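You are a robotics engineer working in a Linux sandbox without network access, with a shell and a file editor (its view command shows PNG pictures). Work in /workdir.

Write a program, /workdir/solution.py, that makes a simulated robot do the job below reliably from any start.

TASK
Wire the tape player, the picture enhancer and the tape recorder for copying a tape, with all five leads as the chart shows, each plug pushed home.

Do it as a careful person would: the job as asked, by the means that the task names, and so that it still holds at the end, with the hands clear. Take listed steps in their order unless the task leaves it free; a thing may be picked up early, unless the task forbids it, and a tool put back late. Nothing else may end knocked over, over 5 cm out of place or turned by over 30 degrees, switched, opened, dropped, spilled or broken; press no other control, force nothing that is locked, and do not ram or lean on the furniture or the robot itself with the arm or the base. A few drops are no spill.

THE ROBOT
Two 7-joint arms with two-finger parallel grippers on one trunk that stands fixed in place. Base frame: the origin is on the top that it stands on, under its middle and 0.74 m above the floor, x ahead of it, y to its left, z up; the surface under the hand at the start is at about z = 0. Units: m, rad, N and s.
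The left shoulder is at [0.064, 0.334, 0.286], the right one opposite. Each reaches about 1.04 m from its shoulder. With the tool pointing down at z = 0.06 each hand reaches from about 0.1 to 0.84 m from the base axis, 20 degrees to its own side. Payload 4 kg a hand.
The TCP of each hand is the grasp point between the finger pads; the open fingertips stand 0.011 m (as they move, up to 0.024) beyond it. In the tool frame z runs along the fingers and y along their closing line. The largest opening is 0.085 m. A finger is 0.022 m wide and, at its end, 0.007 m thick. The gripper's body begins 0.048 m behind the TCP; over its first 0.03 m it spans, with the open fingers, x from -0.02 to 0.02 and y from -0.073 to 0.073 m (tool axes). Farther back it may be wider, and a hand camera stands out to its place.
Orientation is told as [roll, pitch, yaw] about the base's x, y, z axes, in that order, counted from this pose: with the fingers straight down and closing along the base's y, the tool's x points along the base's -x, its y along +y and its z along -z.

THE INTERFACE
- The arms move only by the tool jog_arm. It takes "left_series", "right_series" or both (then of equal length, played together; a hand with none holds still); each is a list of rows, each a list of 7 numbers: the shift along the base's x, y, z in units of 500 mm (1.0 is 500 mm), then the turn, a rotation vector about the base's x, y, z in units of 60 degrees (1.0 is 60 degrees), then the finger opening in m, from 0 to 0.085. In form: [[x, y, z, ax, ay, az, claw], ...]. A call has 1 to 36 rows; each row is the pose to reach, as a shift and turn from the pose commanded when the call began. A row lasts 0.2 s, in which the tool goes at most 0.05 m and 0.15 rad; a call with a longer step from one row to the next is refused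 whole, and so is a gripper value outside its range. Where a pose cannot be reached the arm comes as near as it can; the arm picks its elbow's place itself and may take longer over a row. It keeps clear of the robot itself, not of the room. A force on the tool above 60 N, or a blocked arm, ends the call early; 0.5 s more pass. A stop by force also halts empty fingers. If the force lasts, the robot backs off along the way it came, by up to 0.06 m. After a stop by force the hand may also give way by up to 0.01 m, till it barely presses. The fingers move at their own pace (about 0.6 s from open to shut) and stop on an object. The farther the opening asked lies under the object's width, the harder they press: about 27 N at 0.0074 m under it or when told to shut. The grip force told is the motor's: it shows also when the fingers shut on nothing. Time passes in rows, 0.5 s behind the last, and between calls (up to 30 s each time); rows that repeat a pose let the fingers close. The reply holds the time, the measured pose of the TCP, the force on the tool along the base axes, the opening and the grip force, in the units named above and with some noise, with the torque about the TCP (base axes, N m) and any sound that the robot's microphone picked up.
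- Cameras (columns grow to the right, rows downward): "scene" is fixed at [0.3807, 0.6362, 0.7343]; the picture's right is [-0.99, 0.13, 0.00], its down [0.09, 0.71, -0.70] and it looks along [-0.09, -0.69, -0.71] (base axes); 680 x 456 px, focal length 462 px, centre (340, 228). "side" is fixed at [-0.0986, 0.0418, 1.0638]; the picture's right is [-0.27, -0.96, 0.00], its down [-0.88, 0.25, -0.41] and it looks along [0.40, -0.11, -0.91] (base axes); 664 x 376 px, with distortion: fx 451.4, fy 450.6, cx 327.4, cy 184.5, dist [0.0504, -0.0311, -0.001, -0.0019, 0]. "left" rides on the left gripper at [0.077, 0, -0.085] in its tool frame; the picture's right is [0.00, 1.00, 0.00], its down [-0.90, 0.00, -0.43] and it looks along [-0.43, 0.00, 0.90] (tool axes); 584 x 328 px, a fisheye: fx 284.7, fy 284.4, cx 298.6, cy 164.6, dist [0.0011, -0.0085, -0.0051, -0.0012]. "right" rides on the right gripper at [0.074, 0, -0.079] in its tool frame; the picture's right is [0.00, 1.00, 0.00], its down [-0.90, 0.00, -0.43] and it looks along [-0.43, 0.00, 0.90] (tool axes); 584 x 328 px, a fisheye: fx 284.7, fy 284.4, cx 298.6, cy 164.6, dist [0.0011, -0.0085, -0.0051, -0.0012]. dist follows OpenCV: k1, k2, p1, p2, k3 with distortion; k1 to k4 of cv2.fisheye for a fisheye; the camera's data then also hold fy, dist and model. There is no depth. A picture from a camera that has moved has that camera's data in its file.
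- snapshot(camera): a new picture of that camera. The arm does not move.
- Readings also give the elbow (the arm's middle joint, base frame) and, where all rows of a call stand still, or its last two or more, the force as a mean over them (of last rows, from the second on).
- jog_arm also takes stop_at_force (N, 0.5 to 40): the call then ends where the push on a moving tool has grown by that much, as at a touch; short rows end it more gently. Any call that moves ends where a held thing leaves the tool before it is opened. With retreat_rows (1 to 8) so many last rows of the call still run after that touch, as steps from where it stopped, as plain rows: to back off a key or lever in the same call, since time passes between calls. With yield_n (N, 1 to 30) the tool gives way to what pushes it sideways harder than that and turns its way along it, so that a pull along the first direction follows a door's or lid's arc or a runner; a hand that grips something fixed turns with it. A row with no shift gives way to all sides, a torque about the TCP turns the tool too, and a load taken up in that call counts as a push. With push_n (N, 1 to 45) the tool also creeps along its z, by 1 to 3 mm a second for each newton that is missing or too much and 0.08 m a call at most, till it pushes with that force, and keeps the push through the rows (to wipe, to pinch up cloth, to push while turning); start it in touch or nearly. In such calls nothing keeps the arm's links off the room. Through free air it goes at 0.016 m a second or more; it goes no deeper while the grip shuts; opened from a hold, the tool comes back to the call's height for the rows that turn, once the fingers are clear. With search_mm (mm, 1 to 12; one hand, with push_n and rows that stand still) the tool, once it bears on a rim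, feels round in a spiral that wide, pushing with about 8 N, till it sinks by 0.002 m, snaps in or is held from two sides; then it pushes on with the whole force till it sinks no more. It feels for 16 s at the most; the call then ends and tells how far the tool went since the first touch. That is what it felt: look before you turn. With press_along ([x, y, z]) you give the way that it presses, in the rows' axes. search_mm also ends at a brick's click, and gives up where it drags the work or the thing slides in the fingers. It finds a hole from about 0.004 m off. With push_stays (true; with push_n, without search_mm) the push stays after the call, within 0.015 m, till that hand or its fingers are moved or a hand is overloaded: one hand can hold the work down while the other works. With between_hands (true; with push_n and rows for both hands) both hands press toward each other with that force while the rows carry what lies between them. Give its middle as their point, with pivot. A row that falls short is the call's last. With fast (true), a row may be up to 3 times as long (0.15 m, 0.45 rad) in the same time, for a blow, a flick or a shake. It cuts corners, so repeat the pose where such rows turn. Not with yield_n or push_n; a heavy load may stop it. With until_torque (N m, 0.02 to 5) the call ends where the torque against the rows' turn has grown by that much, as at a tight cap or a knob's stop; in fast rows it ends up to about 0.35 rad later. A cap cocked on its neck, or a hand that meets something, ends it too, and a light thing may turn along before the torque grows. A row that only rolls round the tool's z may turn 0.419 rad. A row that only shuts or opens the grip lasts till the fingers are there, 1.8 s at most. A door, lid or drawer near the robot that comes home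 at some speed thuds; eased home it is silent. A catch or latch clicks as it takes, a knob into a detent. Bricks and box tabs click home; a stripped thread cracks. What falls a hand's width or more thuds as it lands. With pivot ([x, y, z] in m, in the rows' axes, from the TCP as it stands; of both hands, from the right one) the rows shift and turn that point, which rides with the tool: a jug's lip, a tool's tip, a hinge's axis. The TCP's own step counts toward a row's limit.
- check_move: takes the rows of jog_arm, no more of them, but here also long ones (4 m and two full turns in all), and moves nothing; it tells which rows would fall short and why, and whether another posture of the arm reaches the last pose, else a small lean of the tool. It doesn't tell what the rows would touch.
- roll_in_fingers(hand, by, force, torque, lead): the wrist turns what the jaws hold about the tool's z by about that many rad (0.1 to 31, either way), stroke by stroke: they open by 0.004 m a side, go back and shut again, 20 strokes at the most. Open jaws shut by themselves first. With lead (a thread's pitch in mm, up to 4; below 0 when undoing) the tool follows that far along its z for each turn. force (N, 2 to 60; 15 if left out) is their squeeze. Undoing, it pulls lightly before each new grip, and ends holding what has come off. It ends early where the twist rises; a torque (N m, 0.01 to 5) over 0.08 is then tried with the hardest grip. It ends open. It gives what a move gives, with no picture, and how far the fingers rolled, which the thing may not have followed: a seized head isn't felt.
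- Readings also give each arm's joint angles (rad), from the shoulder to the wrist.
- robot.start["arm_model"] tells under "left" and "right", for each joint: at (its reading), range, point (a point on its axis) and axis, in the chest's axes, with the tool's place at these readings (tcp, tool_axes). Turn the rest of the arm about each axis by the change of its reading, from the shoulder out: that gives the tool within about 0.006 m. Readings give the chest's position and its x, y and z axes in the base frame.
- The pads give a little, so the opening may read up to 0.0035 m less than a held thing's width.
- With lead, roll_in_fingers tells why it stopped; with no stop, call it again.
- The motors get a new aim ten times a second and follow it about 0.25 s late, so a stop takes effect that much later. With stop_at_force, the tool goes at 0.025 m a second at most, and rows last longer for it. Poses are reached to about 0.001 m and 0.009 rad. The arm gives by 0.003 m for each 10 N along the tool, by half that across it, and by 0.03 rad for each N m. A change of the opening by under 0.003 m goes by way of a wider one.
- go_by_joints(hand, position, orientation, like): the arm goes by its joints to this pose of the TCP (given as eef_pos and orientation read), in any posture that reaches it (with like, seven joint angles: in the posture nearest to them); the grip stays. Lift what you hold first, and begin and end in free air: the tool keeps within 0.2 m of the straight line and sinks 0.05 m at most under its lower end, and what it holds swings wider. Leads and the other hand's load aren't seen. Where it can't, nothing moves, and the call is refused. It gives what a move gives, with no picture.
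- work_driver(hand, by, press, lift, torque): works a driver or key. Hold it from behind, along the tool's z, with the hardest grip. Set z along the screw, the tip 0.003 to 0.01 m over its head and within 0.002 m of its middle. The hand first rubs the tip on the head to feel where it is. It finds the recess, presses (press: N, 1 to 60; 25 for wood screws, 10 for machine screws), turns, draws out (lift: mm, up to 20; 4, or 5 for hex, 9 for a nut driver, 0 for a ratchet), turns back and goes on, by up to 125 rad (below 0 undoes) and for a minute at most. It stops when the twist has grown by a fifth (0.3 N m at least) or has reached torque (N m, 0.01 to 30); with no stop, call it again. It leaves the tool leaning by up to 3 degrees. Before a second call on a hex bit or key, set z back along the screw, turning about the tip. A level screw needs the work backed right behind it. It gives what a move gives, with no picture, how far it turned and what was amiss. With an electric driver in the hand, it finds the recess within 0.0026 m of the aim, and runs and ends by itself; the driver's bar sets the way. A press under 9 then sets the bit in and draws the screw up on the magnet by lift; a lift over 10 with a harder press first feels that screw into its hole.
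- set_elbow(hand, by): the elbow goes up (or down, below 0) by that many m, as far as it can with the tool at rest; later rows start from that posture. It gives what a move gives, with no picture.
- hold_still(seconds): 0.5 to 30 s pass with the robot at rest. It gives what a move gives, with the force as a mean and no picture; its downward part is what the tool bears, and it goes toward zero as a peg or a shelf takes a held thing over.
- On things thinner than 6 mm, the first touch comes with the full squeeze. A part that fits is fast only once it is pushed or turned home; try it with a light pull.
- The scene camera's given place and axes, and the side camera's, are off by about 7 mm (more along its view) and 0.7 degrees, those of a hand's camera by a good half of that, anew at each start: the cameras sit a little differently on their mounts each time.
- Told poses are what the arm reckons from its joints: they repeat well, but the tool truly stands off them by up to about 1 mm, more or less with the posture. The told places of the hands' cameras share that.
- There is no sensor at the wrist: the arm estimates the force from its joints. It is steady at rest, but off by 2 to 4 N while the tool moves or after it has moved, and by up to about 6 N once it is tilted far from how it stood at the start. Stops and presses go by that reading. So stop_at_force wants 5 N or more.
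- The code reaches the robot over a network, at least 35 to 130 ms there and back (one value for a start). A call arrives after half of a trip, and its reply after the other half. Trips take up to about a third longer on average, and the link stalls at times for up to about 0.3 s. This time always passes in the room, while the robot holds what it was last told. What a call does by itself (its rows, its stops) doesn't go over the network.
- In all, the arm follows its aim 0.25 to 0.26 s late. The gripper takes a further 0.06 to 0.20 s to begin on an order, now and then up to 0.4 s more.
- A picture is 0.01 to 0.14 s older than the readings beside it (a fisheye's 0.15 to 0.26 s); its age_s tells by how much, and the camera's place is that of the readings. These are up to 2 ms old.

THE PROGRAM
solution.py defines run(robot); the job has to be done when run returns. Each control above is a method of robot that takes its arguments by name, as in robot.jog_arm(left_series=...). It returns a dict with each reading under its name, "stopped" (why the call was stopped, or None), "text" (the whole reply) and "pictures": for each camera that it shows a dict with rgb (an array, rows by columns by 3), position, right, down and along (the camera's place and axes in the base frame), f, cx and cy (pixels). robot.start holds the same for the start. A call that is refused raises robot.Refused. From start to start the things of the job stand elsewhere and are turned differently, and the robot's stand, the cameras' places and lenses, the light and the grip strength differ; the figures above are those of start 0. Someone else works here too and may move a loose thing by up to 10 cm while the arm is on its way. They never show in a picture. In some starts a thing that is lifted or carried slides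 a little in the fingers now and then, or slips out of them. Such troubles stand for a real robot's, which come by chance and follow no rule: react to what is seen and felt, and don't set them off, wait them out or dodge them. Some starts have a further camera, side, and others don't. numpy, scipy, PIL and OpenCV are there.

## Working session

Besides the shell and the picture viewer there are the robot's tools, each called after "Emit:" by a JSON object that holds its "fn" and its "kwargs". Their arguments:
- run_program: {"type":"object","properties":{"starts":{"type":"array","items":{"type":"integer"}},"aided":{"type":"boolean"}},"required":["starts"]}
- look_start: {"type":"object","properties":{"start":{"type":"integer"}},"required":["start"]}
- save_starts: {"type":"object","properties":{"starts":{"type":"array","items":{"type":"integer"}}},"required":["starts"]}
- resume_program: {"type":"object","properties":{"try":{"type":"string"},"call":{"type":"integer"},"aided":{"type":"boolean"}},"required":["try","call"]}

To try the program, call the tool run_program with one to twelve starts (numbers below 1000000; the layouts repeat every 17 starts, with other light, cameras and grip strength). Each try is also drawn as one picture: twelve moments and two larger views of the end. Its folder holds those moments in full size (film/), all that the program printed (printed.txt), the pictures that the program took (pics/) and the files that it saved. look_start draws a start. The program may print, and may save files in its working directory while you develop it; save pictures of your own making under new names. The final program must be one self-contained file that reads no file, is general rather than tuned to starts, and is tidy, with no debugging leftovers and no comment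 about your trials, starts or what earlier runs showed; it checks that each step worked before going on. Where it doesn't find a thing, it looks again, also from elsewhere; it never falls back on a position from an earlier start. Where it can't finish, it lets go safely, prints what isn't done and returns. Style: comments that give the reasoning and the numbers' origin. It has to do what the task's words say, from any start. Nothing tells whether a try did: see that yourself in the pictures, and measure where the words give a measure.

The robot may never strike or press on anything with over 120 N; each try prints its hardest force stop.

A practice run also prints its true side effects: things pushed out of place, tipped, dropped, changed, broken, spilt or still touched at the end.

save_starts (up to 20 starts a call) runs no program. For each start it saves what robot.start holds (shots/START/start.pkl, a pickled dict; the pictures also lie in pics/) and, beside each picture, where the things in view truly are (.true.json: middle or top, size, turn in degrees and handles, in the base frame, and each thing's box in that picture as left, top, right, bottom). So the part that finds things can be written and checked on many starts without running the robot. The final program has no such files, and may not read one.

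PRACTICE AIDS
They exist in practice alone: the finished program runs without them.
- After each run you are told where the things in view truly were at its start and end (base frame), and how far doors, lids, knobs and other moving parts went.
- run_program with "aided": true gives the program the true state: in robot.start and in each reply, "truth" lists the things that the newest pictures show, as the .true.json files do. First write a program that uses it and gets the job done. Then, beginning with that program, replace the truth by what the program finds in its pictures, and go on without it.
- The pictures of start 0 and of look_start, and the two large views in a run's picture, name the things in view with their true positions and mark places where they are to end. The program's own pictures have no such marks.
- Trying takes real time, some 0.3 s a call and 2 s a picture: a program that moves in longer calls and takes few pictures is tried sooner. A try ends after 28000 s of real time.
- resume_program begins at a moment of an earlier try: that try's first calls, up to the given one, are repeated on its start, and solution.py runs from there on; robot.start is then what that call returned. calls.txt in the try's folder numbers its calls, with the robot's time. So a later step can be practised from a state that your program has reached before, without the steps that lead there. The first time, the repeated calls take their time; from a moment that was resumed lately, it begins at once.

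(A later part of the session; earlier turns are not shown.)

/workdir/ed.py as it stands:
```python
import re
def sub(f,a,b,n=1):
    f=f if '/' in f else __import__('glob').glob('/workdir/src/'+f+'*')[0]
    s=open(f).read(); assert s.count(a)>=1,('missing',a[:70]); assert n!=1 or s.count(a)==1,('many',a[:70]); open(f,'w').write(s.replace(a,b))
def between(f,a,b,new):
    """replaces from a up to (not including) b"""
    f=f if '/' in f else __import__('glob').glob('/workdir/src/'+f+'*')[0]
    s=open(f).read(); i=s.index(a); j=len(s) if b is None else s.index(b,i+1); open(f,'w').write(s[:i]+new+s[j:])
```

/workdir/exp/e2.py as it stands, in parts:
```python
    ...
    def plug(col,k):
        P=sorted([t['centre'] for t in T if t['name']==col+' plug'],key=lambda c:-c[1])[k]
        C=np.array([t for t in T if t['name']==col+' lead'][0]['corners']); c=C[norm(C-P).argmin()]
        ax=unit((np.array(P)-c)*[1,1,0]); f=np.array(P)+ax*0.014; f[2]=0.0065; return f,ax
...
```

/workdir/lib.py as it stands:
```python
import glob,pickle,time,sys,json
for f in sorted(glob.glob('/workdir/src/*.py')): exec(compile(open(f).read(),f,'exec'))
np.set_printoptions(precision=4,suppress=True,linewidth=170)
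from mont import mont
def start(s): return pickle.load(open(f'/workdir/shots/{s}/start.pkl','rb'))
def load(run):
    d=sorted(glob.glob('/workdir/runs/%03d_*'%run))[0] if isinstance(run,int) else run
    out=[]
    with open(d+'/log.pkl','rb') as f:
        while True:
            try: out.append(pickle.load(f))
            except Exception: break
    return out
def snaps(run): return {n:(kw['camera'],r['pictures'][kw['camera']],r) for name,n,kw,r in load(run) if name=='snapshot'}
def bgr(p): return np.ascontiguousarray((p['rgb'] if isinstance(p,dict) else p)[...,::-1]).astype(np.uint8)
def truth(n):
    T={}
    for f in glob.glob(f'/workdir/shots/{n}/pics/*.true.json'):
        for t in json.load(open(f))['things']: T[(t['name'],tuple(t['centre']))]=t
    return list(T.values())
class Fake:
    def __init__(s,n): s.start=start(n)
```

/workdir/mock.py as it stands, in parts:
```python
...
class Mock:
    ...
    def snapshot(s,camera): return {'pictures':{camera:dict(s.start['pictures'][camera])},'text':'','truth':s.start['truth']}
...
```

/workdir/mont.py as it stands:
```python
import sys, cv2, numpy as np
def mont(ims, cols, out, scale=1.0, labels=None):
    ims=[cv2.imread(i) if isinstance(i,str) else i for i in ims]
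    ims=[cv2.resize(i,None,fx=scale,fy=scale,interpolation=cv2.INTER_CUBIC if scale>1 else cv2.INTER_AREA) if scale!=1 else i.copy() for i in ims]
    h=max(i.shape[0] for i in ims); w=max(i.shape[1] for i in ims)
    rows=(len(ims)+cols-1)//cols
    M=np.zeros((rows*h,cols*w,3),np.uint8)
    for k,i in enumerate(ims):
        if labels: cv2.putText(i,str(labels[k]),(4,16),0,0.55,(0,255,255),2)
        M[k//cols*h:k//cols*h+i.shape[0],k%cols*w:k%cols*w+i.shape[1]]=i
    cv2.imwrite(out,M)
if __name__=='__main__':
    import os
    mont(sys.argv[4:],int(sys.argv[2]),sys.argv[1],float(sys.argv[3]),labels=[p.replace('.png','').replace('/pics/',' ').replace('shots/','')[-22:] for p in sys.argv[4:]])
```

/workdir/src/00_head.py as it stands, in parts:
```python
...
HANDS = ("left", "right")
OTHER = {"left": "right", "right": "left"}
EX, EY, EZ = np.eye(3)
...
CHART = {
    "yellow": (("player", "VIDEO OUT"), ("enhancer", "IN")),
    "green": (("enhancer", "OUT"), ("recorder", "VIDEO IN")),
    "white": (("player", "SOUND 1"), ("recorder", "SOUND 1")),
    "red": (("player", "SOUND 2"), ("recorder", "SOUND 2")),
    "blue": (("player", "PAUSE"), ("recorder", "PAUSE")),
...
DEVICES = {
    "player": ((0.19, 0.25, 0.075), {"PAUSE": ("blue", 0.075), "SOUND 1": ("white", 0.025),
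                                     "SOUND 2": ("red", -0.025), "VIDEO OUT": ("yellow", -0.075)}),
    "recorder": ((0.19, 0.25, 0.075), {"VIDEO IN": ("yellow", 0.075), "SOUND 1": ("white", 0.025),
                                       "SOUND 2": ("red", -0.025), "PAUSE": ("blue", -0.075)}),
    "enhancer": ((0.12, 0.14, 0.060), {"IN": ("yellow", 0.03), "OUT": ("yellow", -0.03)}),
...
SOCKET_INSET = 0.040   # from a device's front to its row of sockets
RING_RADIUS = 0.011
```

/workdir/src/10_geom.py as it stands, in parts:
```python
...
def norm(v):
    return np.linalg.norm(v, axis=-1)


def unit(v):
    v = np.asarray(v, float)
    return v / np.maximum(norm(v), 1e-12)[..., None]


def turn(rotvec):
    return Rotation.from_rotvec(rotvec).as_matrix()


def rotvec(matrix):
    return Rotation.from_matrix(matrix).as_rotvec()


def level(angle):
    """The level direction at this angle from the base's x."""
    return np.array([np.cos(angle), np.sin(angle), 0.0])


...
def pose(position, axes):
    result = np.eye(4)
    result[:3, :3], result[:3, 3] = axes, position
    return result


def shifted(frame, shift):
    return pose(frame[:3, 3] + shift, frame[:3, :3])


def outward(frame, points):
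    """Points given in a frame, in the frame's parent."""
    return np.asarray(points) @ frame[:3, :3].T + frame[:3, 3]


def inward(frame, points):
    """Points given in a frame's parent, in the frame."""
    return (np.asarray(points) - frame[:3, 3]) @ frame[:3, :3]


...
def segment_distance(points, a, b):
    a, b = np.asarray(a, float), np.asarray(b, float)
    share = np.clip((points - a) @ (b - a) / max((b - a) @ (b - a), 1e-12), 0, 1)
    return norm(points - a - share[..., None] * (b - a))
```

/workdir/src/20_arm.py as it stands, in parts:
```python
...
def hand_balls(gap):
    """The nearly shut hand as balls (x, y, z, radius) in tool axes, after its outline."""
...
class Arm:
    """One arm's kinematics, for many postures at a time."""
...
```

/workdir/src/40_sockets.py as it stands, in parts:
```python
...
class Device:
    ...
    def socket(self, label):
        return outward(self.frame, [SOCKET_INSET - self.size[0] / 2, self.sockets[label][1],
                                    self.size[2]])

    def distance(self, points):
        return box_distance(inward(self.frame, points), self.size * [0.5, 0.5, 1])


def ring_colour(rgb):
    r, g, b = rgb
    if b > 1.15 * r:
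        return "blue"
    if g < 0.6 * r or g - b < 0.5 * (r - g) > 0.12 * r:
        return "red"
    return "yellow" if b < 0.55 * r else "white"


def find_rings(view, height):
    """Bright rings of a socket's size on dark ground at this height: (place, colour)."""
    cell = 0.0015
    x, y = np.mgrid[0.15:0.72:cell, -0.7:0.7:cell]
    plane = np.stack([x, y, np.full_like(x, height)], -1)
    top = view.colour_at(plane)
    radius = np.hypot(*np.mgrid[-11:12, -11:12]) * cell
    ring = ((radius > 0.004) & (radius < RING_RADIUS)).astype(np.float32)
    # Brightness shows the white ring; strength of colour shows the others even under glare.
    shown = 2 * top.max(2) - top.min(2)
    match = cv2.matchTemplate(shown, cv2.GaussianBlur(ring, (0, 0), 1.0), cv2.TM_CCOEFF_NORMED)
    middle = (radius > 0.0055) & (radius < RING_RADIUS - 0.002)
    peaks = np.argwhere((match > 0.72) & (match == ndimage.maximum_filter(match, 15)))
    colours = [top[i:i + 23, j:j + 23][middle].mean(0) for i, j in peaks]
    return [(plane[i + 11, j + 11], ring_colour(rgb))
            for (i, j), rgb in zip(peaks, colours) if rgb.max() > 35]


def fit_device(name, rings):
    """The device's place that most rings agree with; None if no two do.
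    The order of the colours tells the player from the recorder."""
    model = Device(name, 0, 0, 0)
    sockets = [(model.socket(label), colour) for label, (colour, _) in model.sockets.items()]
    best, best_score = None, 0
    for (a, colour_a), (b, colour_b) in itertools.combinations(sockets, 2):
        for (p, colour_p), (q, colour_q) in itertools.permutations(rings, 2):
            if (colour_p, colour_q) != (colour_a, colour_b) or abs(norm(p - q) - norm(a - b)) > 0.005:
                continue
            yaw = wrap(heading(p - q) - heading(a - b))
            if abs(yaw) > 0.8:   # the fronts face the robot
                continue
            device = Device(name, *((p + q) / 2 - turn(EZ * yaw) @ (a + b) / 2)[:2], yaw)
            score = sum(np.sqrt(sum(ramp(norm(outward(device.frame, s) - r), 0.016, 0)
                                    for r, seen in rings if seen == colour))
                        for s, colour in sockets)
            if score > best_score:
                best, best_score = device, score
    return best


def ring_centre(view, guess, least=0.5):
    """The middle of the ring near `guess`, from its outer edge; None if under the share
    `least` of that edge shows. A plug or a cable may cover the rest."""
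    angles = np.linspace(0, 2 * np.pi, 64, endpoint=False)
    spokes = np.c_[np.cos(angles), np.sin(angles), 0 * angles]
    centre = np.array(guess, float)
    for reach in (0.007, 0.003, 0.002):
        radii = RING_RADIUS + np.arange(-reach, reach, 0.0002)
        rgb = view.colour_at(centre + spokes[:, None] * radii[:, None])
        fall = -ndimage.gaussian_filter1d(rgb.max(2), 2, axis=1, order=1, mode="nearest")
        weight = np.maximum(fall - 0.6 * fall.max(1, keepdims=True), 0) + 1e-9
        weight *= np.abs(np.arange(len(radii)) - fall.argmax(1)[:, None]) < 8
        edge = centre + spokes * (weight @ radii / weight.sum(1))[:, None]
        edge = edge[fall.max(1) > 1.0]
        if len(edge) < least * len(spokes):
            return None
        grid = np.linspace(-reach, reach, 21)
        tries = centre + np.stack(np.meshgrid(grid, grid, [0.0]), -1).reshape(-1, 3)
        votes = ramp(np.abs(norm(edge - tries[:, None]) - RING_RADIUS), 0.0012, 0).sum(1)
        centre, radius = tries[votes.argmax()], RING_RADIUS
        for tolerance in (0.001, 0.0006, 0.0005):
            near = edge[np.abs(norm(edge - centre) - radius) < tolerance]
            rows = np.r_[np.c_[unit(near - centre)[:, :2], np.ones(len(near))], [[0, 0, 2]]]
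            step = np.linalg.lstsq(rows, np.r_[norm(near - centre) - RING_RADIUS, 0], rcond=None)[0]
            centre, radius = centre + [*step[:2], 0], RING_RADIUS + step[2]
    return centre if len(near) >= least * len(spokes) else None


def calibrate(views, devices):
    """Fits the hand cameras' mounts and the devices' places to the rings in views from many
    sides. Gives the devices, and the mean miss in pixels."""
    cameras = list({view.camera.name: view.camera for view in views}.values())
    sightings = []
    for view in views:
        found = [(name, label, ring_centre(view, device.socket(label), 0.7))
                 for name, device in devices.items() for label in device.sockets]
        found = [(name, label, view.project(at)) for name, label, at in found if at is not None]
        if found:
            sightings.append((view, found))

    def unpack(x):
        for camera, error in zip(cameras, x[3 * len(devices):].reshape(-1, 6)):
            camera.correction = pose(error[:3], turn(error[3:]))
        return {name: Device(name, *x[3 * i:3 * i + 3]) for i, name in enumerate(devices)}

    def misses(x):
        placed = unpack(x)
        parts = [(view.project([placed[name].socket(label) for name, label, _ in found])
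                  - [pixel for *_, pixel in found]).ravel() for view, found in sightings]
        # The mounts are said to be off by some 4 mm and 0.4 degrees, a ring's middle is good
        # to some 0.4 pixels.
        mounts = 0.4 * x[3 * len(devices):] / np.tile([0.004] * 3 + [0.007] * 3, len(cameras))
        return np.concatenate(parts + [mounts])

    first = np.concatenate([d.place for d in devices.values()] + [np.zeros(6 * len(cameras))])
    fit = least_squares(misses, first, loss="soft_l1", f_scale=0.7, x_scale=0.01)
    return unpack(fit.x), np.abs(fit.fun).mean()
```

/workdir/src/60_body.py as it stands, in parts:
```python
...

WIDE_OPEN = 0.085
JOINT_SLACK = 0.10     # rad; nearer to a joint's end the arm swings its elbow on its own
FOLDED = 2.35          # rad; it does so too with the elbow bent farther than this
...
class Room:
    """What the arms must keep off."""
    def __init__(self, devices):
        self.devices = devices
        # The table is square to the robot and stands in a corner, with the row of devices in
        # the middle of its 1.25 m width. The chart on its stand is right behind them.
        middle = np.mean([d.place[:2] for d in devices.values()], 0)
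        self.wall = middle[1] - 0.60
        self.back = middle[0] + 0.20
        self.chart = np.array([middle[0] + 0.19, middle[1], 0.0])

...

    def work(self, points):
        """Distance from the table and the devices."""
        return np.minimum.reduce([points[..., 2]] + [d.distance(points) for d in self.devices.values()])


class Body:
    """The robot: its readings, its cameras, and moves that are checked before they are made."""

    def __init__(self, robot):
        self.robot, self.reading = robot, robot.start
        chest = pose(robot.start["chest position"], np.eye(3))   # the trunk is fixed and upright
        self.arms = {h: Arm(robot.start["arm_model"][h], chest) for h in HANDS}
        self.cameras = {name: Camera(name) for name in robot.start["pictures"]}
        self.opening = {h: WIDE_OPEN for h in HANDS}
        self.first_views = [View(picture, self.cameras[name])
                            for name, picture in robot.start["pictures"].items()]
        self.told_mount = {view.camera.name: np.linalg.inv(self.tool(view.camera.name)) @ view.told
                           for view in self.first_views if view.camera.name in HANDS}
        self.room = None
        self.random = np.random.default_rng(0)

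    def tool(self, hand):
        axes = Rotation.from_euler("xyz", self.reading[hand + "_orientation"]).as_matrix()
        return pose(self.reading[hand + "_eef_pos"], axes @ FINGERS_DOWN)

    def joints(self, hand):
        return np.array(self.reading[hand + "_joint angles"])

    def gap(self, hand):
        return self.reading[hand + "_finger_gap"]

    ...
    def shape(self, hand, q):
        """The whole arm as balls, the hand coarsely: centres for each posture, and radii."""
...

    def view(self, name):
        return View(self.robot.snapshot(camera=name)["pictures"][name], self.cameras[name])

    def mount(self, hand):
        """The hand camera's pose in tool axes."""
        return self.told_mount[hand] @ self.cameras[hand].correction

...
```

View /workdir/tmp/a.png

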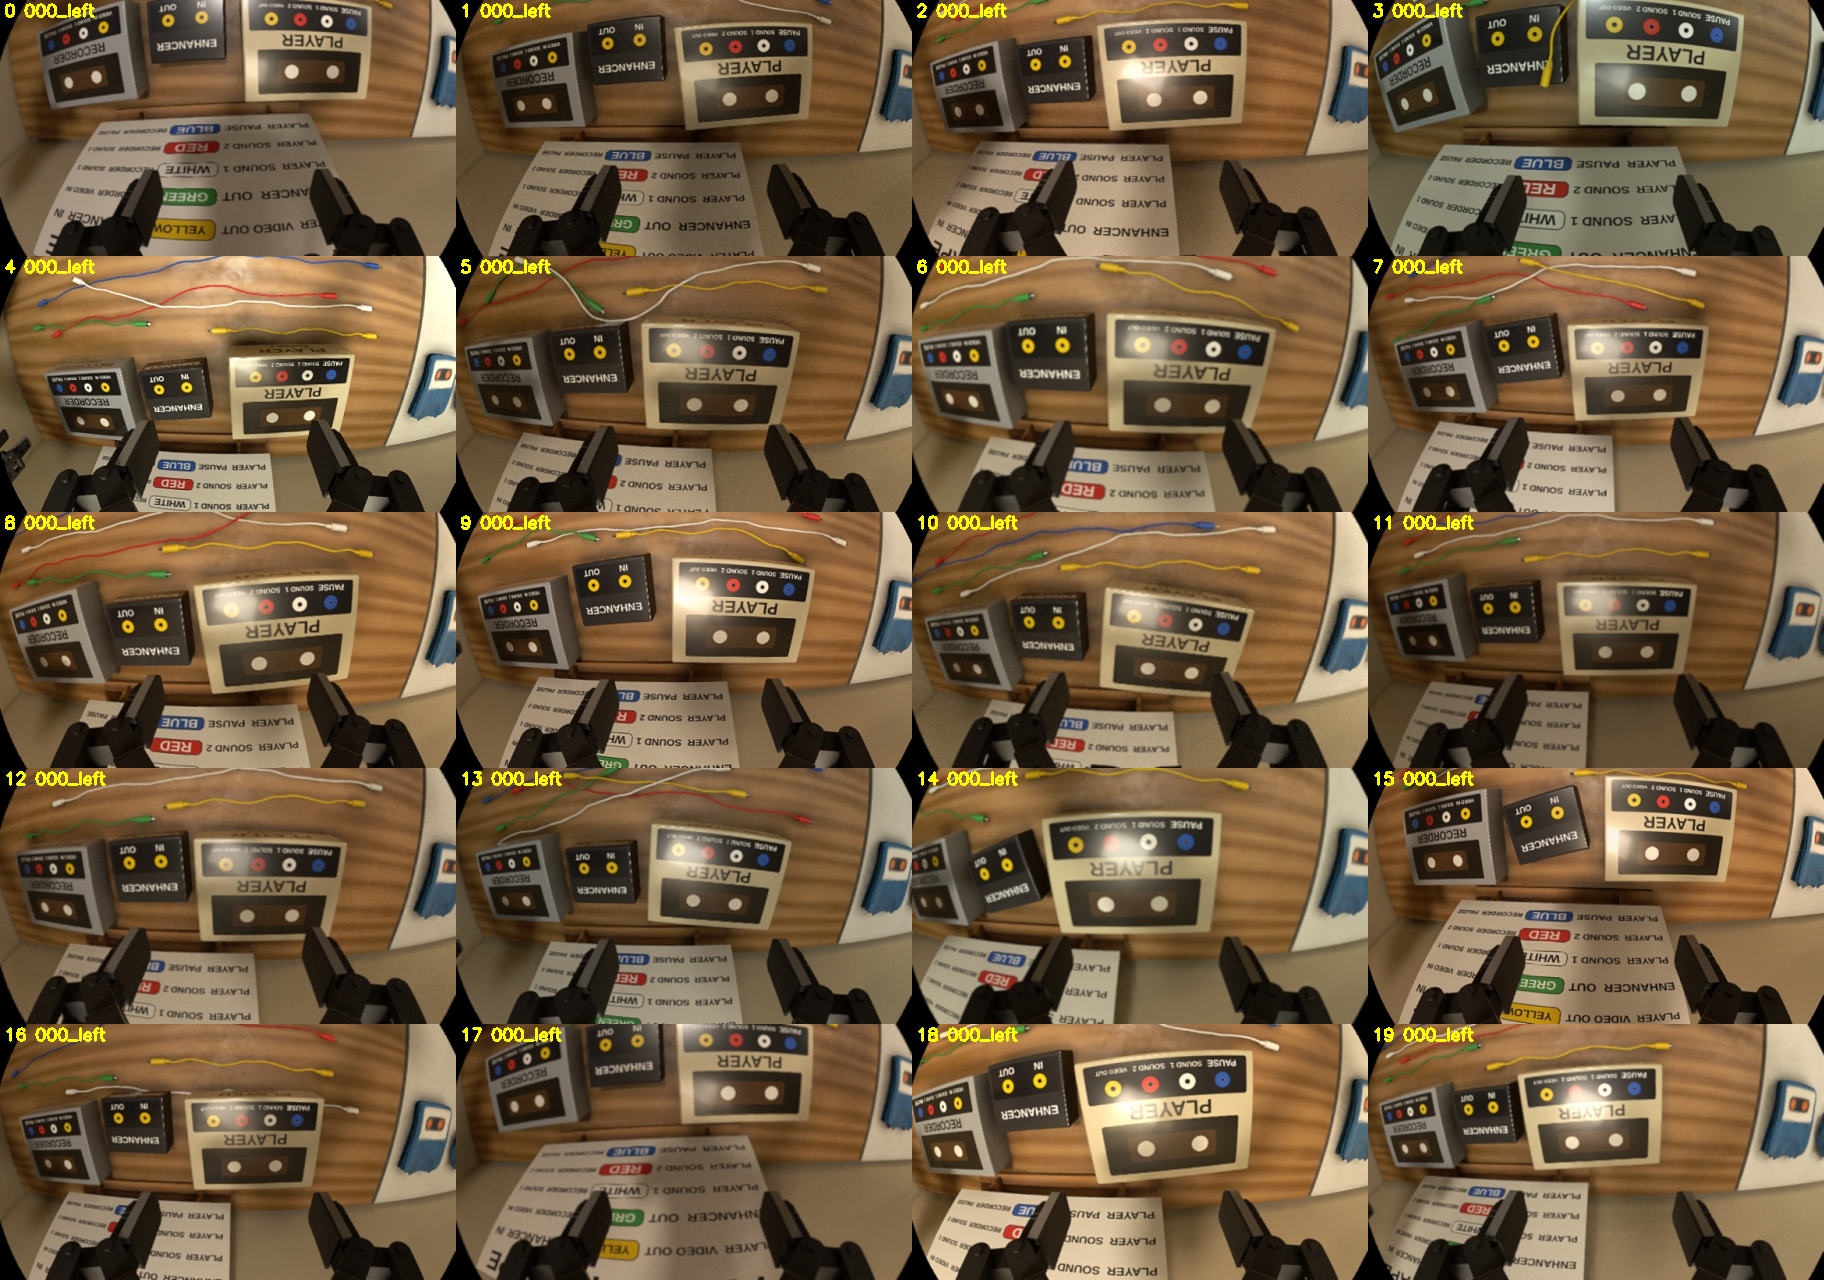

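```bash
cd /workdir && cp -r src tmp/src_v1 && python3 - <<'E'
from ed import *
sub('00','''RING_RADIUS = 0.011
''','''RING_RADIUS = 0.011

# The leads as measured (m). A plug is a pin, a barrel, whose face comes to sit on the device,
# and a tapering sleeve from which the cable leaves.
CABLE_LENGTH = {"yellow": 0.30, "green": 0.30, "white": 0.62, "red": 0.62, "blue": 0.76}
PIN_LENGTH = {"yellow": 0.010, "green": 0.010, "white": 0.010, "red": 0.010, "blue": 0.014}
CABLE_RADIUS = 0.002
BARREL_RADIUS = 0.0065
BARREL_LENGTH = 0.026
PLUG_LENGTH = 0.038    # barrel and sleeve
''')
sub('10','''def shifted(''','''def aligned(position, along, up):
    """The pose with its x along one direction and its z as near as can be to the other."""
    across = unit(np.cross(up, along))
    return pose(position, np.c_[along, across, np.cross(along, across)])


def shifted(''')
sub('10','''    return np.array([np.cos(angle), np.sin(angle), 0.0])''','''    return np.stack([np.cos(angle), np.sin(angle), np.zeros_like(angle)], -1)''')
E
cat > src/30_view.py <<'E'


# ---------------------------------------------------------------------------------------------
# Pictures
# ---------------------------------------------------------------------------------------------

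def sample(image, pixels):
    """The image's values at these (column, row) places, interpolated; 0 outside."""
    flat = np.asarray(pixels, np.float32).reshape(-1, 2)
    width = 1024   # cv2.remap takes no long lists, so they are folded
    grid = np.zeros((len(flat) // width + 1, width, 2), np.float32)
    grid.reshape(-1, 2)[:len(flat)] = flat
    values = cv2.remap(image, grid, None, cv2.INTER_LINEAR).reshape(-1, *image.shape[2:])
    return values[:len(flat)].reshape(np.shape(pixels)[:-1] + image.shape[2:])


def likeness(rgb):
    """How much balanced colours look like each lead: about 1 on it, about 0 on the brown table,
    whose red exceeds its green by as much as its green exceeds its blue."""
    r, g, b = np.moveaxis(rgb, -1, 0)
    most, least = np.maximum(np.maximum(r, g), b), np.minimum(np.minimum(r, g), b)
    full = 0.55 * (most + 25)   # the 25 keeps the grain of dark parts from counting as colour
    maps = {"yellow": (g - b - 0.8 * np.abs(r - g)) / full,
            "red": (r - g - np.abs(g - b)) / full,
            "green": (g - r - 2 * np.maximum(b - g, 0)) / full + 0.1,
            "blue": (b - np.maximum(r, g)) / full + 0.1,
            "white": np.sqrt(np.maximum(2 * least - most + 25, 0) / 130) - 0.4}
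    return {colour: np.maximum(value, 0) for colour, value in maps.items()}


class Camera:
    """What is learnt about a hand's camera: how it really sits on its mount, and what white
    looks like in it (the room's light is warm)."""

    def __init__(self, name):
        self.name = name
        self.correction = np.eye(4)
        self.whites = [np.array([1.06, 1.0, 0.88])]


class View:
    """A picture from a hand's fisheye, with what of the robot (balls) stands in its way."""

    def __init__(self, picture, camera, balls):
        self.camera = camera
        self.white = np.median(camera.whites, 0)
        self.rgb = (picture["rgb"] / self.white).astype(np.float32)
        self.maps = likeness(cv2.GaussianBlur(self.rgb, (0, 0), 0.6))
        axes = np.c_[picture["right"], picture["down"], picture["along"]]
        self.told = pose(picture["position"], turn(rotvec(axes)))
        self.focal = np.array([picture["f"], picture["fy"]])
        self.centre = np.array([picture["cx"], picture["cy"]])
        self.dist = picture["dist"]
        # Beyond about 1 rad from its axis the lens shows black.
        self.free = np.zeros(self.rgb.shape[:2], np.float32)
        cv2.circle(self.free, self.centre.astype(int).tolist(), int(self.focal[0]), 1, -1)
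        self.free[:3] = self.free[-3:] = 0
        for ball in balls:
            offset = inward(self.frame, ball[:3])
            if norm(offset) > 1.2 * ball[3] and offset[2] > 0.25 * norm(offset):
                size = 1.1 * self.focal[0] * np.arcsin(ball[3] / norm(offset))
                cv2.circle(self.free, self.project(ball[:3]).astype(int).tolist(), int(size), 0, -1)

    @property
    def frame(self):
        return self.told @ self.camera.correction

    @property
    def eye(self):
        return self.frame[:3, 3]

    def project(self, points):
        x, y, z = np.moveaxis(inward(self.frame, points), -1, 0)
        radius = np.sqrt(x * x + y * y) + 1e-12
        angle = np.minimum(np.arctan2(radius, z), 1.4)
        scale = angle * np.polyval([*self.dist[::-1], 1], angle ** 2) / radius
        return np.stack([x * scale, y * scale], -1) * self.focal + self.centre

    def colour_at(self, points):
        return sample(self.rgb, self.project(points))

    def like(self, colour, points):
        return sample(self.maps[colour], self.project(points))

    def shows(self, points):
        return sample(self.free, self.project(points)) > 0.5
E
python3 - <<'E'
from ed import *
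between('40','def ring_colour','def find_rings','''def ring_colour(rgb):
    like = likeness(rgb)
    return max(("yellow", "red", "blue", "white"), key=lambda c: 0.25 if c == "white" else like[c])


''')
between('40','def calibrate',None,'''def sight_rings(view, device):
    """The device's rings that show in their own colour within 7 mm of where they should be:
    {label: pixel}. A white one also tells the camera's colour cast."""
    found = {}
    for label, (colour, _) in device.sockets.items():
        centre = ring_centre(view, device.socket(label))
        if centre is None:
            continue
        rgb = np.median(view.colour_at(centre + 0.0085 * level(np.arange(0, 2 * np.pi, 0.3))), 0)
        if ring_colour(rgb) == colour:
            found[label] = view.project(centre)
            if colour == "white" and 100 < rgb.max() < 225:
                view.camera.whites.append(rgb * view.white / rgb[1])
    return found


class Tracker:
    """Keeps the devices' places and the hand cameras' mounts up to date: a Kalman filter over
    the rings in every picture. As the hands turn, an error of a mount turns with them and an
    error of a place does not, which tells the two apart."""

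    MOUNT_DOUBT = np.array([0.005] * 3 + [0.007] * 3)     # as the robot's description gives it
    POSTURE_DOUBT = np.array([0.0005] * 3 + [0.002] * 3)  # likewise; anew in each picture
    PLACE_DOUBT = np.array([0.02, 0.02, 0.15])            # of a device that is newly found
    PIXEL_DOUBT = 0.4

    def __init__(self, cameras, devices):
        self.cameras, self.devices = cameras, devices
        names = [*cameras, *devices]
        sizes = [6] * len(cameras) + [3] * len(devices)
        self.slots = dict(zip(names, np.split(np.arange(sum(sizes)), np.cumsum(sizes))))
        self.state = np.concatenate([np.zeros(6 * len(cameras))] + [d.place for d in devices.values()])
        self.cov = np.diag(np.r_[np.tile(self.MOUNT_DOUBT, len(cameras)),
                                 np.tile(self.PLACE_DOUBT, len(devices))] ** 2)

    def adopt(self, state):
        for name, camera in self.cameras.items():
            error = state[self.slots[name]]
            camera.correction = pose(error[:3], turn(error[3:]))
        for name in self.devices:
            self.devices[name] = Device(name, *state[self.slots[name]])

    def learn(self, view):
        for name in self.devices:
            device = self.devices[name]
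            sockets = np.array([device.socket(label) for label in device.sockets])
            expected = (view.shows(sockets) & (ring_size(view, sockets) > 3.5)).sum()
            found = sight_rings(view, device)
            if expected >= 2 and len(found) <= expected / 2:
                # Someone may have moved it, by 0.1 m at the most.
                moved = fit_device(name, find_rings(view, device.size[2]), near=device)
                anew = sight_rings(view, moved) if moved else {}
                if len(anew) > max(1, len(found)):
                    device, found = moved, anew
            # One ring may be a mistake; two or more that agree on another place are not.
            groups = [list(group) for size in (len(found), len(found) - 1) if size >= min(2, len(found))
                      for group in itertools.combinations(found, size) if group]
            for place, group in itertools.product((None, device.place), groups):
                if (place is None or len(group) > 1) and self.update(view, name, group, found, place):
                    break

    def update(self, view, name, labels, pixels, new_place):
        """Takes the rings in, unless they miss by more than the doubts allow."""
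        state, cov, own = self.state.copy(), self.cov.copy(), self.slots[name]
        cov[own, own] += np.array([0.0001, 0.0001, 0.0007]) ** 2   # cables tug at the devices
        if new_place is not None:
            state[own], cov[own], cov[:, own] = new_place, 0, 0
            cov[own, own] = self.PLACE_DOUBT ** 2

        def foreseen(guess):
            self.adopt(guess)
            return view.project([self.devices[name].socket(label) for label in labels]).ravel()

        mount, base = self.slots[view.camera.name], foreseen(state)
        slope = np.zeros((len(base), len(state)))
        for i in (*mount, *own):
            slope[:, i] = (foreseen(state + 1e-5 * np.eye(len(state))[i]) - base) / 1e-5
        miss = np.concatenate([pixels[label] for label in labels]) - base
        posture = slope[:, mount] * self.POSTURE_DOUBT
        weight = np.linalg.inv(slope @ cov @ slope.T + posture @ posture.T
                               + self.PIXEL_DOUBT ** 2 * np.eye(len(miss)))
        fits = miss @ weight @ miss < 2 * len(miss) + 10
        if fits:
            gain = cov @ slope.T @ weight
            self.state, self.cov = state + gain @ miss, cov - gain @ slope @ cov
            self.cov = (self.cov + self.cov.T) / 2
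        self.adopt(self.state)
        return fits
''')
sub('40','''def fit_device(name, rings):''','''def fit_device(name, rings, near=None):''')
sub('40','''            if score > best_score:''','''            if score > best_score and (near is None or norm((device.place - near.place)[:2]) < 0.13):''')
between('40','def ring_centre','    centre = np.array(guess','''def ring_size(view, centres):
    """The smaller radius, in pixels, that rings at these places have in the picture."""
    sight = view.eye - centres
    return view.focal[0] * RING_RADIUS * sight[..., 2] / norm(sight) ** 2


def ring_centre(view, guess):
    """The middle of the ring near `guess`, from its outer edge; None if too little of that
    edge shows. A plug or a cable may cover the rest."""
    if ring_size(view, guess) < 3.5:
        return None
    spokes, least = level(np.linspace(0, 2 * np.pi, 64, endpoint=False)), 0.62
''')
E
cat > src/50_leads.py <<'E'


# ---------------------------------------------------------------------------------------------
# Plugs and cables
# ---------------------------------------------------------------------------------------------

@dataclass
class Plug:
    colour: str
    centre: np.ndarray    # of the barrel
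    axis: np.ndarray      # toward the pin
    match: float = 0.0

    def point(self, behind):
        """The point on the axis that lies so far behind the barrel's face."""
        return self.centre + np.multiply.outer(BARREL_LENGTH / 2 - np.asarray(behind), self.axis)


def plug_outline():
    """Points on a plug's outline: how far along the axis and across it each lies, how far a
    round end bulges there when seen head on, and the outward direction (along, across).
    With them, how each point counts toward one of the outline's five sides."""
    half, radius, points = BARREL_LENGTH / 2, BARREL_RADIUS, []
    for side, sign in enumerate((-1, 1)):
        points += [(a, sign * radius, 0, 0, sign, side) for a in np.linspace(-0.011, 0.011, 7)]
        points += [(-half - a, sign * r, 0, 0, sign, 2 + side)
                   for a, r in ((0.004, 0.0042), (0.007, 0.0038), (0.010, 0.0034))]
        points += [(-half, sign * 0.0058, -0.003, -0.92, sign * 0.4, 2 + side)]
        points += [(half, sign * b, np.sqrt(radius ** 2 - b * b), 0.97, sign * 0.25, 4)
                   for b in (0.003, 0.0038, 0.0046)]
    *points, side = np.array(points).T
    shares = side[:, None] == np.arange(5)
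    return points, shares / shares.sum(0)


OUTLINE, OUTLINE_SHARES = plug_outline()


def plug_match(views, colour, centres, axes, reach):
    """How well plugs at these places explain the pictures: the fall of the lead's colour from
    `reach` inside the outline to as far outside. The root makes every side count."""
    along, across, bulge, out_along, out_across = OUTLINE
    total = 0
    for view in views:
        sight = unit(centres - view.eye)
        side = unit(np.cross(axes, sight))
        ahead, head_on = np.cross(sight, side), np.abs((axes * sight).sum(1, keepdims=True))
        edge = (centres[:, None] + axes[:, None] * along[:, None] + side[:, None] * across[:, None]
                + (ahead * head_on)[:, None] * bulge[:, None])
        out = reach * (ahead[:, None] * out_along[:, None] + side[:, None] * out_across[:, None])
        fall = view.like(colour, edge - out) - view.like(colour, edge + out)
        total = total + np.sqrt(np.maximum(np.minimum(fall, 0.9) @ OUTLINE_SHARES, 0)).mean(1)
    return (total / len(views)) ** 2


def refine_plug(views, plug, lying=False):
    """Fits a plug to the pictures by a narrowing random search; a lying one keeps its height."""
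    random, centre, axis = np.random.default_rng(0), plug.centre, plug.axis
    free = np.array([1, 1, 0 if lying else 1])
    for spread in np.geomspace(1, 0.06, 12):
        centres = centre + 0.0025 * spread * random.normal(size=(120, 3)) * free
        axes = unit(axis + 0.18 * spread * random.normal(size=(120, 3)) * free)
        centres[0], axes[0] = centre, axis
        match = plug_match(views, plug.colour, centres, axes, 0.001 + 0.002 * spread)
        best = np.argsort(-match)[:6]
        centre, axis = centres[best].mean(0), unit(axes[best].mean(0))
    match = plug_match(views, plug.colour, centre[None], axis[None], 0.0028)[0]
    return Plug(plug.colour, centre, axis, float(match))


def surface(room, low, high, cell, above):
    """A grid of points just above the table and the devices' tops."""
    x, y = np.mgrid[low[0]:high[0]:cell, low[1]:high[1]:cell]
    points = np.stack([x, y, np.zeros_like(x)], -1)
    points[..., 2] = room.support(points) + above
    return points


def thick_spots(view, colour, room, low, high, count):
    """Places where the lead's colour is thicker than a cable and thinner than a ring."""
    points = surface(room, low, high, 0.0015, BARREL_RADIUS)
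    pixels = view.project(points)
    top = sample(view.maps[colour], pixels)
    thin, wide = (cv2.morphologyEx(top, cv2.MORPH_OPEN, cv2.getStructuringElement(cv2.MORPH_ELLIPSE, (n, n)))
                  for n in (5, 15))
    thick = cv2.GaussianBlur((thin - wide) * sample(view.free, pixels), (0, 0), 3.5)
    peaks = (thick > 0.06) & (thick == ndimage.maximum_filter(thick, 11))
    return points[peaks][np.argsort(-thick[peaks])[:count]]


def spot_plugs(view, colour, room):
    """What may be free plugs in one picture, taken to lie flat; the likeliest first."""
    axes = np.repeat(level(np.arange(0, 2 * np.pi, np.pi / 12)), 3, 0)
    slides = np.tile([-0.005, 0, 0.005], 24)[:, None] * axes
    plugs = []
    for spot in thick_spots(view, colour, room, *room.table, 40):
        match = plug_match([view], colour, spot + slides, axes, 0.003)
        plugs.append(Plug(colour, spot + slides[match.argmax()], axes[match.argmax()], match.max()))
    plugs = [refine_plug([view], plug, lying=True) for plug in sorted(plugs, key=lambda p: -p.match)[:8]]
    return sorted(plugs, key=lambda p: -p.match)


def locate_plug(views, colour, near, room):
    """The best free plug near a place, in any attitude, from two or more pictures; or None.
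    Each thick spot of a picture is followed up its ray to where the others show it too."""
    directions = unit(np.random.default_rng(0).normal(size=(300, 3)))
    blurred = [cv2.GaussianBlur(view.maps[colour], (0, 0), 5) for view in views]
    guesses = []
    for view in views:
        for spot in thick_spots(view, colour, room, near - 0.09, near + 0.09, 5):
            ray = spot + unit(view.eye - spot) * np.arange(-0.08, 0.13, 0.003)[:, None]
            ray = ray[room.work(ray) > 0.003]
            if not len(ray):
                continue
            agreed = np.prod([sample(image, v.project(ray)) for image, v in zip(blurred, views)], 0)
            centres = ray[agreed.argmax()] + 0.001 * directions
            match = plug_match(views, colour, centres, directions, 0.003)
            best = directions[match.argmax()]
            # Which end is which shows only in a close fit.
            guesses += [Plug(colour, centres[match.argmax()], way * best, match.max()) for way in (1, -1)]
    plugs = [refine_plug(views, guess) for guess in sorted(guesses, key=lambda p: -p.match)[:8]]
    plugs = [plug for plug in plugs if plug.match > SURE_MATCH and room.work(plug.centre) > 0.003]
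    return max(plugs, key=lambda p: p.match - 2 * norm(p.centre - near), default=None)


SURE_MATCH = 0.3
E
python3 - <<'E'
from ed import *
sub('60','''        self.chart = np''','''        self.table = np.array([[0.0, self.wall], [self.back, middle[1] + 0.60]])
        self.seated = {}    # socket: (colour of its plug, the way that its cable leans)
        self.chart = np''')
between('60','    def work(self','class Body','''    def socket(self, socket):
        return self.devices[socket[0]].socket(socket[1])

    def support(self, points):
        """The height of the table or device top that lies under each point."""
        return np.maximum.reduce([d.size[2] * d.covers(points) for d in self.devices.values()])

    def work(self, points):
        """Distance from the table, the devices and the plugs that stand in them."""
        distances = [points[..., 2]] + [d.distance(points) for d in self.devices.values()]
        for foot in map(self.socket, self.seated):
            distances.append(segment_distance(points, foot, foot + (PLUG_LENGTH - 0.004) * EZ) - BARREL_RADIUS)
        return np.minimum.reduce(distances)


''')
sub('40','''    def distance(self''','''    def covers(self, points):
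        local = np.abs(inward(self.frame, points))
        return (local[..., 0] < self.size[0] / 2) & (local[..., 1] < self.size[1] / 2)

    def distance(self''')
between('60','        self.cameras = {name','    def tool(self','''        self.cameras = {h: Camera(h) for h in HANDS}
        self.opening = {h: READY_GAP for h in HANDS}
        self.first_views = [View(robot.start["pictures"][h], self.cameras[h], self.in_view(h)) for h in HANDS]
        self.told_mount = {h: np.linalg.inv(self.tool(h)) @ view.told
                           for h, view in zip(HANDS, self.first_views)}
        self.room = self.tracker = None
        self.random = np.random.default_rng(0)

''')
sub('60','WIDE_OPEN = 0.085\n','READY_GAP = 0.024      # empty hands stay nearly shut: so they are slim and hide little\n')
between('60','    def view(self','    def mount(self','''    def in_view(self, hand):
        """The parts of the robot that may stand before this hand's camera, as balls."""
        fingers = hand_balls(self.gap(hand))
        own, radii, _ = self.shape(hand, self.joints(hand)[None])
        other, _, _ = self.shape(OTHER[hand], self.joints(OTHER[hand])[None])
        return np.r_[np.c_[outward(self.tool(hand), fingers[:, :3]), fingers[:, 3]],
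                     np.c_[own[0], radii][:len(Arm.LINKS)], np.c_[other[0], radii]]

    def view(self, hand):
        picture = self.robot.snapshot(camera=hand)["pictures"][hand]
        view = View(picture, self.cameras[hand], self.in_view(hand))
        if self.tracker:
            self.tracker.learn(view)
        return view

''')
E
cat >> lib.py <<'E'
def body(S):
    f=Fake.__new__(Fake); f.start=S; b=Body(f)
    dev={n:fit_device(n,[r for v in b.first_views for r in find_rings(v,DEVICES[n][0][2])]) for n in DEVICES}
    b.room=Room(dev); b.tracker=Tracker(b.cameras,dev)
    for v in b.first_views: b.tracker.learn(v)
    return b
def replay(run,b=None,upto=10**9):
    """yields (n, body, view, reply) for each hand picture of a run"""
    L=load(run); b=b or body(L[0][3])
    for name,n,kw,r in L[1:]:
        if n>upto: break
        if name=='snapshot':
            h=kw['camera']
            if h in HANDS:
                v=View(r['pictures'][h],b.cameras[h],b.in_view(h)); v.n=n; b.tracker.learn(v); yield n,b,v,r
        elif name!='check_move': b.reading=r
def draw(im,v,p,col=(255,255,0),z=1):
    s=unit(np.cross(p.axis,p.centre-v.eye)); prof=[(-0.01,0),(0,0),(0,.0065),(.026,.0065),(.026,.0046),(.038,.0032)]
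    P=[p.point(a)+s*r for a,r in prof]+[p.point(a)-s*r for a,r in prof[::-1]]
    cv2.polylines(im,[(((v.project(np.array(P))+.5)*z-.5)*16).astype(np.int32)],True,col,1,cv2.LINE_AA,4)
def pic(v,z=1): return cv2.resize(bgr(np.clip(v.rgb,0,255)),None,fx=z,fy=z,interpolation=cv2.INTER_CUBIC)
E
cat > c2.py <<'E'
from lib import *
for run in (3,5):
    t=time.time()
    for n,b,v,r in replay(run):
        print(n,v.camera.name[0],[len(sight_rings(v,d)) for d in b.room.devices.values()],(b.tracker.state*1000).round(1)[[0,1,2,3,4,5,6,7,8,12,13,14,15,16,18,19]])
    print(time.time()-t)
E
python3 c2.py
```

```text
Traceback (most recent call last):
  File "/workdir/c2.py", line 4, in <module>
    for n,b,v,r in replay(run):
                   ~~~~~~^^^^^
  File "/workdir/lib.py", line 31, in replay
    L=load(run); b=b or body(L[0][3])
                        ~~~~^^^^^^^^^
  File "/workdir/lib.py", line 24, in body
    f=Fake.__new__(Fake); f.start=S; b=Body(f)
                                       ~~~~^^^
  File "/workdir/src/60_body.py", line 67, in __init__
    chest = pose(robot.start["chest position"], np.eye(3))   # the trunk is fixed and upright
                 ~~~~~~~~~~~^^^^^^^^^^^^^^^^^^
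KeyError: 'chest position'
```

```bash
cd /workdir && sed -i 's/for run in (3,5)/for run in (2,5)/' c2.py && python3 c2.py
cat > c3.py <<'E'
from lib import *
t=time.time(); good=[];bad=[]
for s in range(20):
    b=body(start(s)); T=truth(s); o=''
    for v in b.first_views:
        o+=' '+''.join(str(len(sight_rings(v,d))) for d in b.room.devices.values())
    for v in b.first_views:
        for c in CHART:
            P=np.array([t['centre'] for t in T if t['name']==c+' plug']); F=spot_plugs(v,c,b.room)
            for p in P:
                if v.shows(p+np.array([[0.015,0.03,0],[-0.015,-0.03,0]])).all() and b.room.work(p+np.linspace(0.02,0.3,20)[:,None]*(v.eye-p)).min()>0.005:
                    m=[f for f in F if norm(f.centre-p)<0.03]; o+=' %s%.2f'%(c[0],m[0].match if m else 0)
            bad+=[(round(f.match,2),c,s,f.centre.round(2)) for f in F if norm(P-f.centre).min()>0.03][:1]
    print(s,o)
for c in CHART: print(sorted([x for x in bad if x[1]==c],key=lambda x:-x[0])[:4])
E
time python3 c3.py
```

```text
0  442 042 y0.49 g0.76
1  442 242 w0.45 y0.46 y0.67 g0.72 g0.76 w0.52
2  432 441 y0.63 y0.42 y0.64 g0.68 g0.69 w0.69 r0.59 r0.79
3  432 042 y0.81 y0.27 g0.63 g0.68 w0.37 b0.74
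4  432 042 y0.64 y0.62 g0.74 g0.66 w0.67 w0.72 r0.83 r0.79 b0.72 y0.52 g0.75
5  322 342 y0.52 y0.64 g0.72 w0.64 y0.61 g0.74 g0.75 r0.76 r0.83
6  432 142 y0.50 y0.66 g0.71 w0.59 r0.76 y0.46 g0.63 g0.67
7  332 242 y0.48 g0.64 g0.43 w0.67 w0.60 r0.74 y0.29 g0.62 g0.62 w0.53 w0.57 r0.64
8  332 242 y0.61 y0.71 g0.75 g0.66 w0.72 y0.63 g0.73 g0.78 r0.86
9  432 142 y0.49 y0.69 g0.72 w0.67 w0.80 r0.71 y0.65 g0.73 g0.75
10  422 242 y0.53 y0.58 g0.66 g0.57 w0.56 w0.59 b0.74 y0.34 y0.56 g0.70 g0.74 w0.52 b0.64 b0.70
11  322 242 y0.51 y0.53 g0.62 g0.54 w0.54 y0.60 g0.71 g0.75 w0.53
12  332 142 y0.55 y0.64 g0.69 g0.58 w0.51 w0.65 y0.32 y0.53 g0.67 g0.67 w0.50
13  322 242 y0.61 y0.63 g0.63 r0.73 r0.66 w0.36
14  302 342 y0.66 g0.67 y0.52 g0.75 g0.73 r0.71 r0.87
15  442 042 y0.48 w0.45 y0.51
16  422 142 y0.46 y0.59 g0.62 w0.58 w0.63 r0.74 y0.54 g0.71 g0.75 w0.43
17  442 042 y0.37 g0.54 g0.63
18  422 242 g0.71 w0.85
19  312 342 y0.60 y0.52 g0.61
[(0.52, 'yellow', 3, array([ 0.54, -0.08,  0.01])), (0.41, 'yellow', 4, array([ 0.48, -0.04,  0.07])), (0.4, 'yellow', 14, array([0.44, 0.11, 0.07])), (0.4, 'yellow', 18, array([ 0.39, -0.04,  0.07]))]
[(0.27, 'green', 3, array([ 0.43, -0.48,  0.01])), (0.26, 'green', 5, array([ 0.35, -0.04,  0.01])), (0.25, 'green', 10, array([ 0.35, -0.03,  0.01])), (0.2, 'green', 4, array([ 0.34, -0.19,  0.01]))]
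[(0.5, 'white', 18, array([ 0.38, -0.17,  0.08])), (0.49, 'white', 4, array([0.41, 0.34, 0.08])), (0.47, 'white', 8, array([ 0.44, -0.37,  0.08])), (0.46, 'white', 9, array([ 0.43, -0.42,  0.08]))]
[(0.42, 'red', 0, array([0.36, 0.07, 0.08])), (0.42, 'red', 4, array([ 0.47, -0.25,  0.08])), (0.42, 'red', 8, array([0.45, 0.17, 0.08])), (0.42, 'red', 9, array([0.44, 0.14, 0.08]))]
[(0.37, 'blue', 2, array([ 0.61, -0.07,  0.01])), (0.35, 'blue', 2, array([0.35, 0.32, 0.08])), (0.35, 'blue', 4, array([ 0.51, -0.39,  0.01])), (0.35, 'blue', 6, array([ 0.45, -0.35,  0.08]))]Traceback (most recent call last):
  File "/workdir/c2.py", line 4, in <module>
    for n,b,v,r in replay(run):
                   ~~~~~~^^^^^
  File "/workdir/lib.py", line 31, in replay
    L=load(run); b=b or body(L[0][3])
                        ~~~~^^^^^^^^^
  File "/workdir/lib.py", line 24, in body
    f=Fake.__new__(Fake); f.start=S; b=Body(f)
                                       ~~~~^^^
  File "/workdir/src/60_body.py", line 68, in __init__
    self.arms = {h: Arm(robot.start["arm_model"][h], chest) for h in HANDS}
                        ~~~~~~~~~~~^^^^^^^^^^^^^
KeyError: 'arm_model'

real	0m30.650s
user	0m29.186s
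sys	0m2.093s
```

```bash
cd /workdir && sed -i 's/for run in (2,5)/for run in (5,)/' c2.py && python3 c2.py
cat > c4.py <<'E'
from lib import *
V=[body(start(s)).first_views[k] for s,k in((7,0),(4,0),(13,1))]+[v for n,b,v,r in replay(5) if n in(40,46,57)]
ims=[]
for v in V:
    m=v.maps; col=np.stack([m['red']+m['yellow'],m['green']+m['yellow'],m['blue']],-1)
    p=pic(v); p[v.free<0.5,0]=120
    ims+=[p,bgr(np.clip(col,0,1)*255),bgr(np.clip(np.stack([m['white']]*3,-1),0,1)*255)]
mont(ims,3,'tmp/a.png',0.95)
E
python3 c4.py
```

```text
4 r [1, 4, 2] [   1.     3.     3.1   -2.4    1.7    1.8   -1.3   -1.7  -11.2  519.1  216.6    3.9  511.2 -237.3  482.     1.7]
8 r [0, 4, 0] [   3.3    2.7    3.    -2.1    2.5    1.9    1.4   -2.8  -11.4  518.7  219.2    3.8  510.7 -234.6  481.5    4.4]
11 r [0, 4, 0] [   3.4    2.7    2.9   -2.2    2.4    1.9    1.2   -3.   -11.6  518.7  219.3    3.8  510.7 -234.6  481.6    4.4]
15 r [0, 4, 0] [   3.4    2.8    3.    -2.2    2.4    2.     1.2   -2.8  -11.5  518.8  219.2    3.7  510.8 -234.5  481.7    4.4]
19 l [4, 0, 2] [   3.2    2.6    4.    -2.8    1.3    2.3    1.2   -2.8  -11.5  519.1  218.7    1.8  510.8 -234.6  481.7    4.4]
22 l [4, 0, 0] [   4.1    3.7    4.3   -0.8    0.1    3.3    1.2   -2.8  -11.6  519.5  219.3   -0.   510.8 -234.6  482.     4.7]
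25 l [4, 0, 0] [   4.5    3.6    4.3   -1.1   -0.     3.4    1.1   -2.8  -11.6  519.5  219.6   -0.2  510.8 -234.5  482.     5. ]
29 l [4, 0, 0] [   4.8    3.7    4.3   -1.4   -0.5    4.     1.1   -2.8  -11.6  519.7  219.4   -0.9  510.8 -234.5  482.     5. ]
30 l [4, 0, 0] [   4.8    3.7    4.3   -1.5   -0.6    4.2    1.1   -2.8  -11.6  519.8  219.4   -1.2  510.8 -234.5  482.     5.1]
31 l [4, 0, 0] [   4.8    3.7    4.3   -1.6   -0.6    4.3    1.1   -2.7  -11.6  519.8  219.4   -1.5  510.8 -234.5  482.     5.1]
35 l [0, 0, 0] [   4.8    3.7    4.3   -1.6   -0.6    4.3    1.1   -2.7  -11.6  519.8  219.4   -1.5  510.8 -234.5  482.     5.1]
37 l [0, 0, 0] [   4.8    3.7    4.3   -1.6   -0.6    4.3    1.1   -2.7  -11.6  519.8  219.4   -1.5  510.8 -234.5  482.     5.1]
40 l [0, 0, 0] [   4.8    3.7    4.3   -1.6   -0.6    4.3    1.1   -2.7  -11.6  519.8  219.4   -1.5  510.8 -234.5  482.     5.1]
42 l [0, 0, 0] [   4.8    3.7    4.3   -1.6   -0.6    4.3    1.1   -2.7  -11.6  519.8  219.4   -1.5  510.8 -234.5  482.     5.1]
44 l [0, 0, 0] [   4.8    3.7    4.3   -1.6   -0.6    4.3    1.1   -2.7  -11.6  519.8  219.4   -1.5  510.8 -234.5  482.     5.1]
46 l [2, 0, 1] [   5.1    3.8    4.4   -1.4   -0.9    5.1    1.1   -2.7  -11.6  519.7  219.5   -2.6  510.7 -234.5  481.6    5.3]
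50 l [2, 0, 0] [   5.     3.7    4.5   -1.7   -0.8    5.1    1.1   -2.7  -11.6  519.7  219.5   -2.7  510.7 -234.4  481.6    5.4]
54 r [3, 0, 1] [   5.     3.8    4.5   -1.5   -0.8    4.8    1.3   -2.7  -11.5  519.7  219.4   -2.2  510.8 -234.4  481.7    5.1]
56 l [2, 0, 0] [   4.9    3.7    4.5   -1.6   -0.4    4.8    1.3   -2.7  -11.5  519.8  219.5   -2.1  510.8 -234.3  481.8    5.1]
57 r [1, 0, 1] [   4.9    3.7    4.5   -1.6   -0.4    4.8    1.3   -2.6  -11.4  519.8  219.4   -2.   510.8 -234.3  481.8    5.1]
67 l [1, 0, 0] [   4.8    3.8    4.5   -1.4   -0.4    4.8    1.3   -2.6  -11.4  519.8  219.4   -2.   510.8 -234.3  481.8    5.1]
68 r [1, 0, 1] [   4.8    3.8    4.5   -1.3   -0.3    4.8    1.4   -2.6  -11.4  519.8  219.4   -1.9  510.8 -234.3  481.8    5.1]
1.5495712757110596
```

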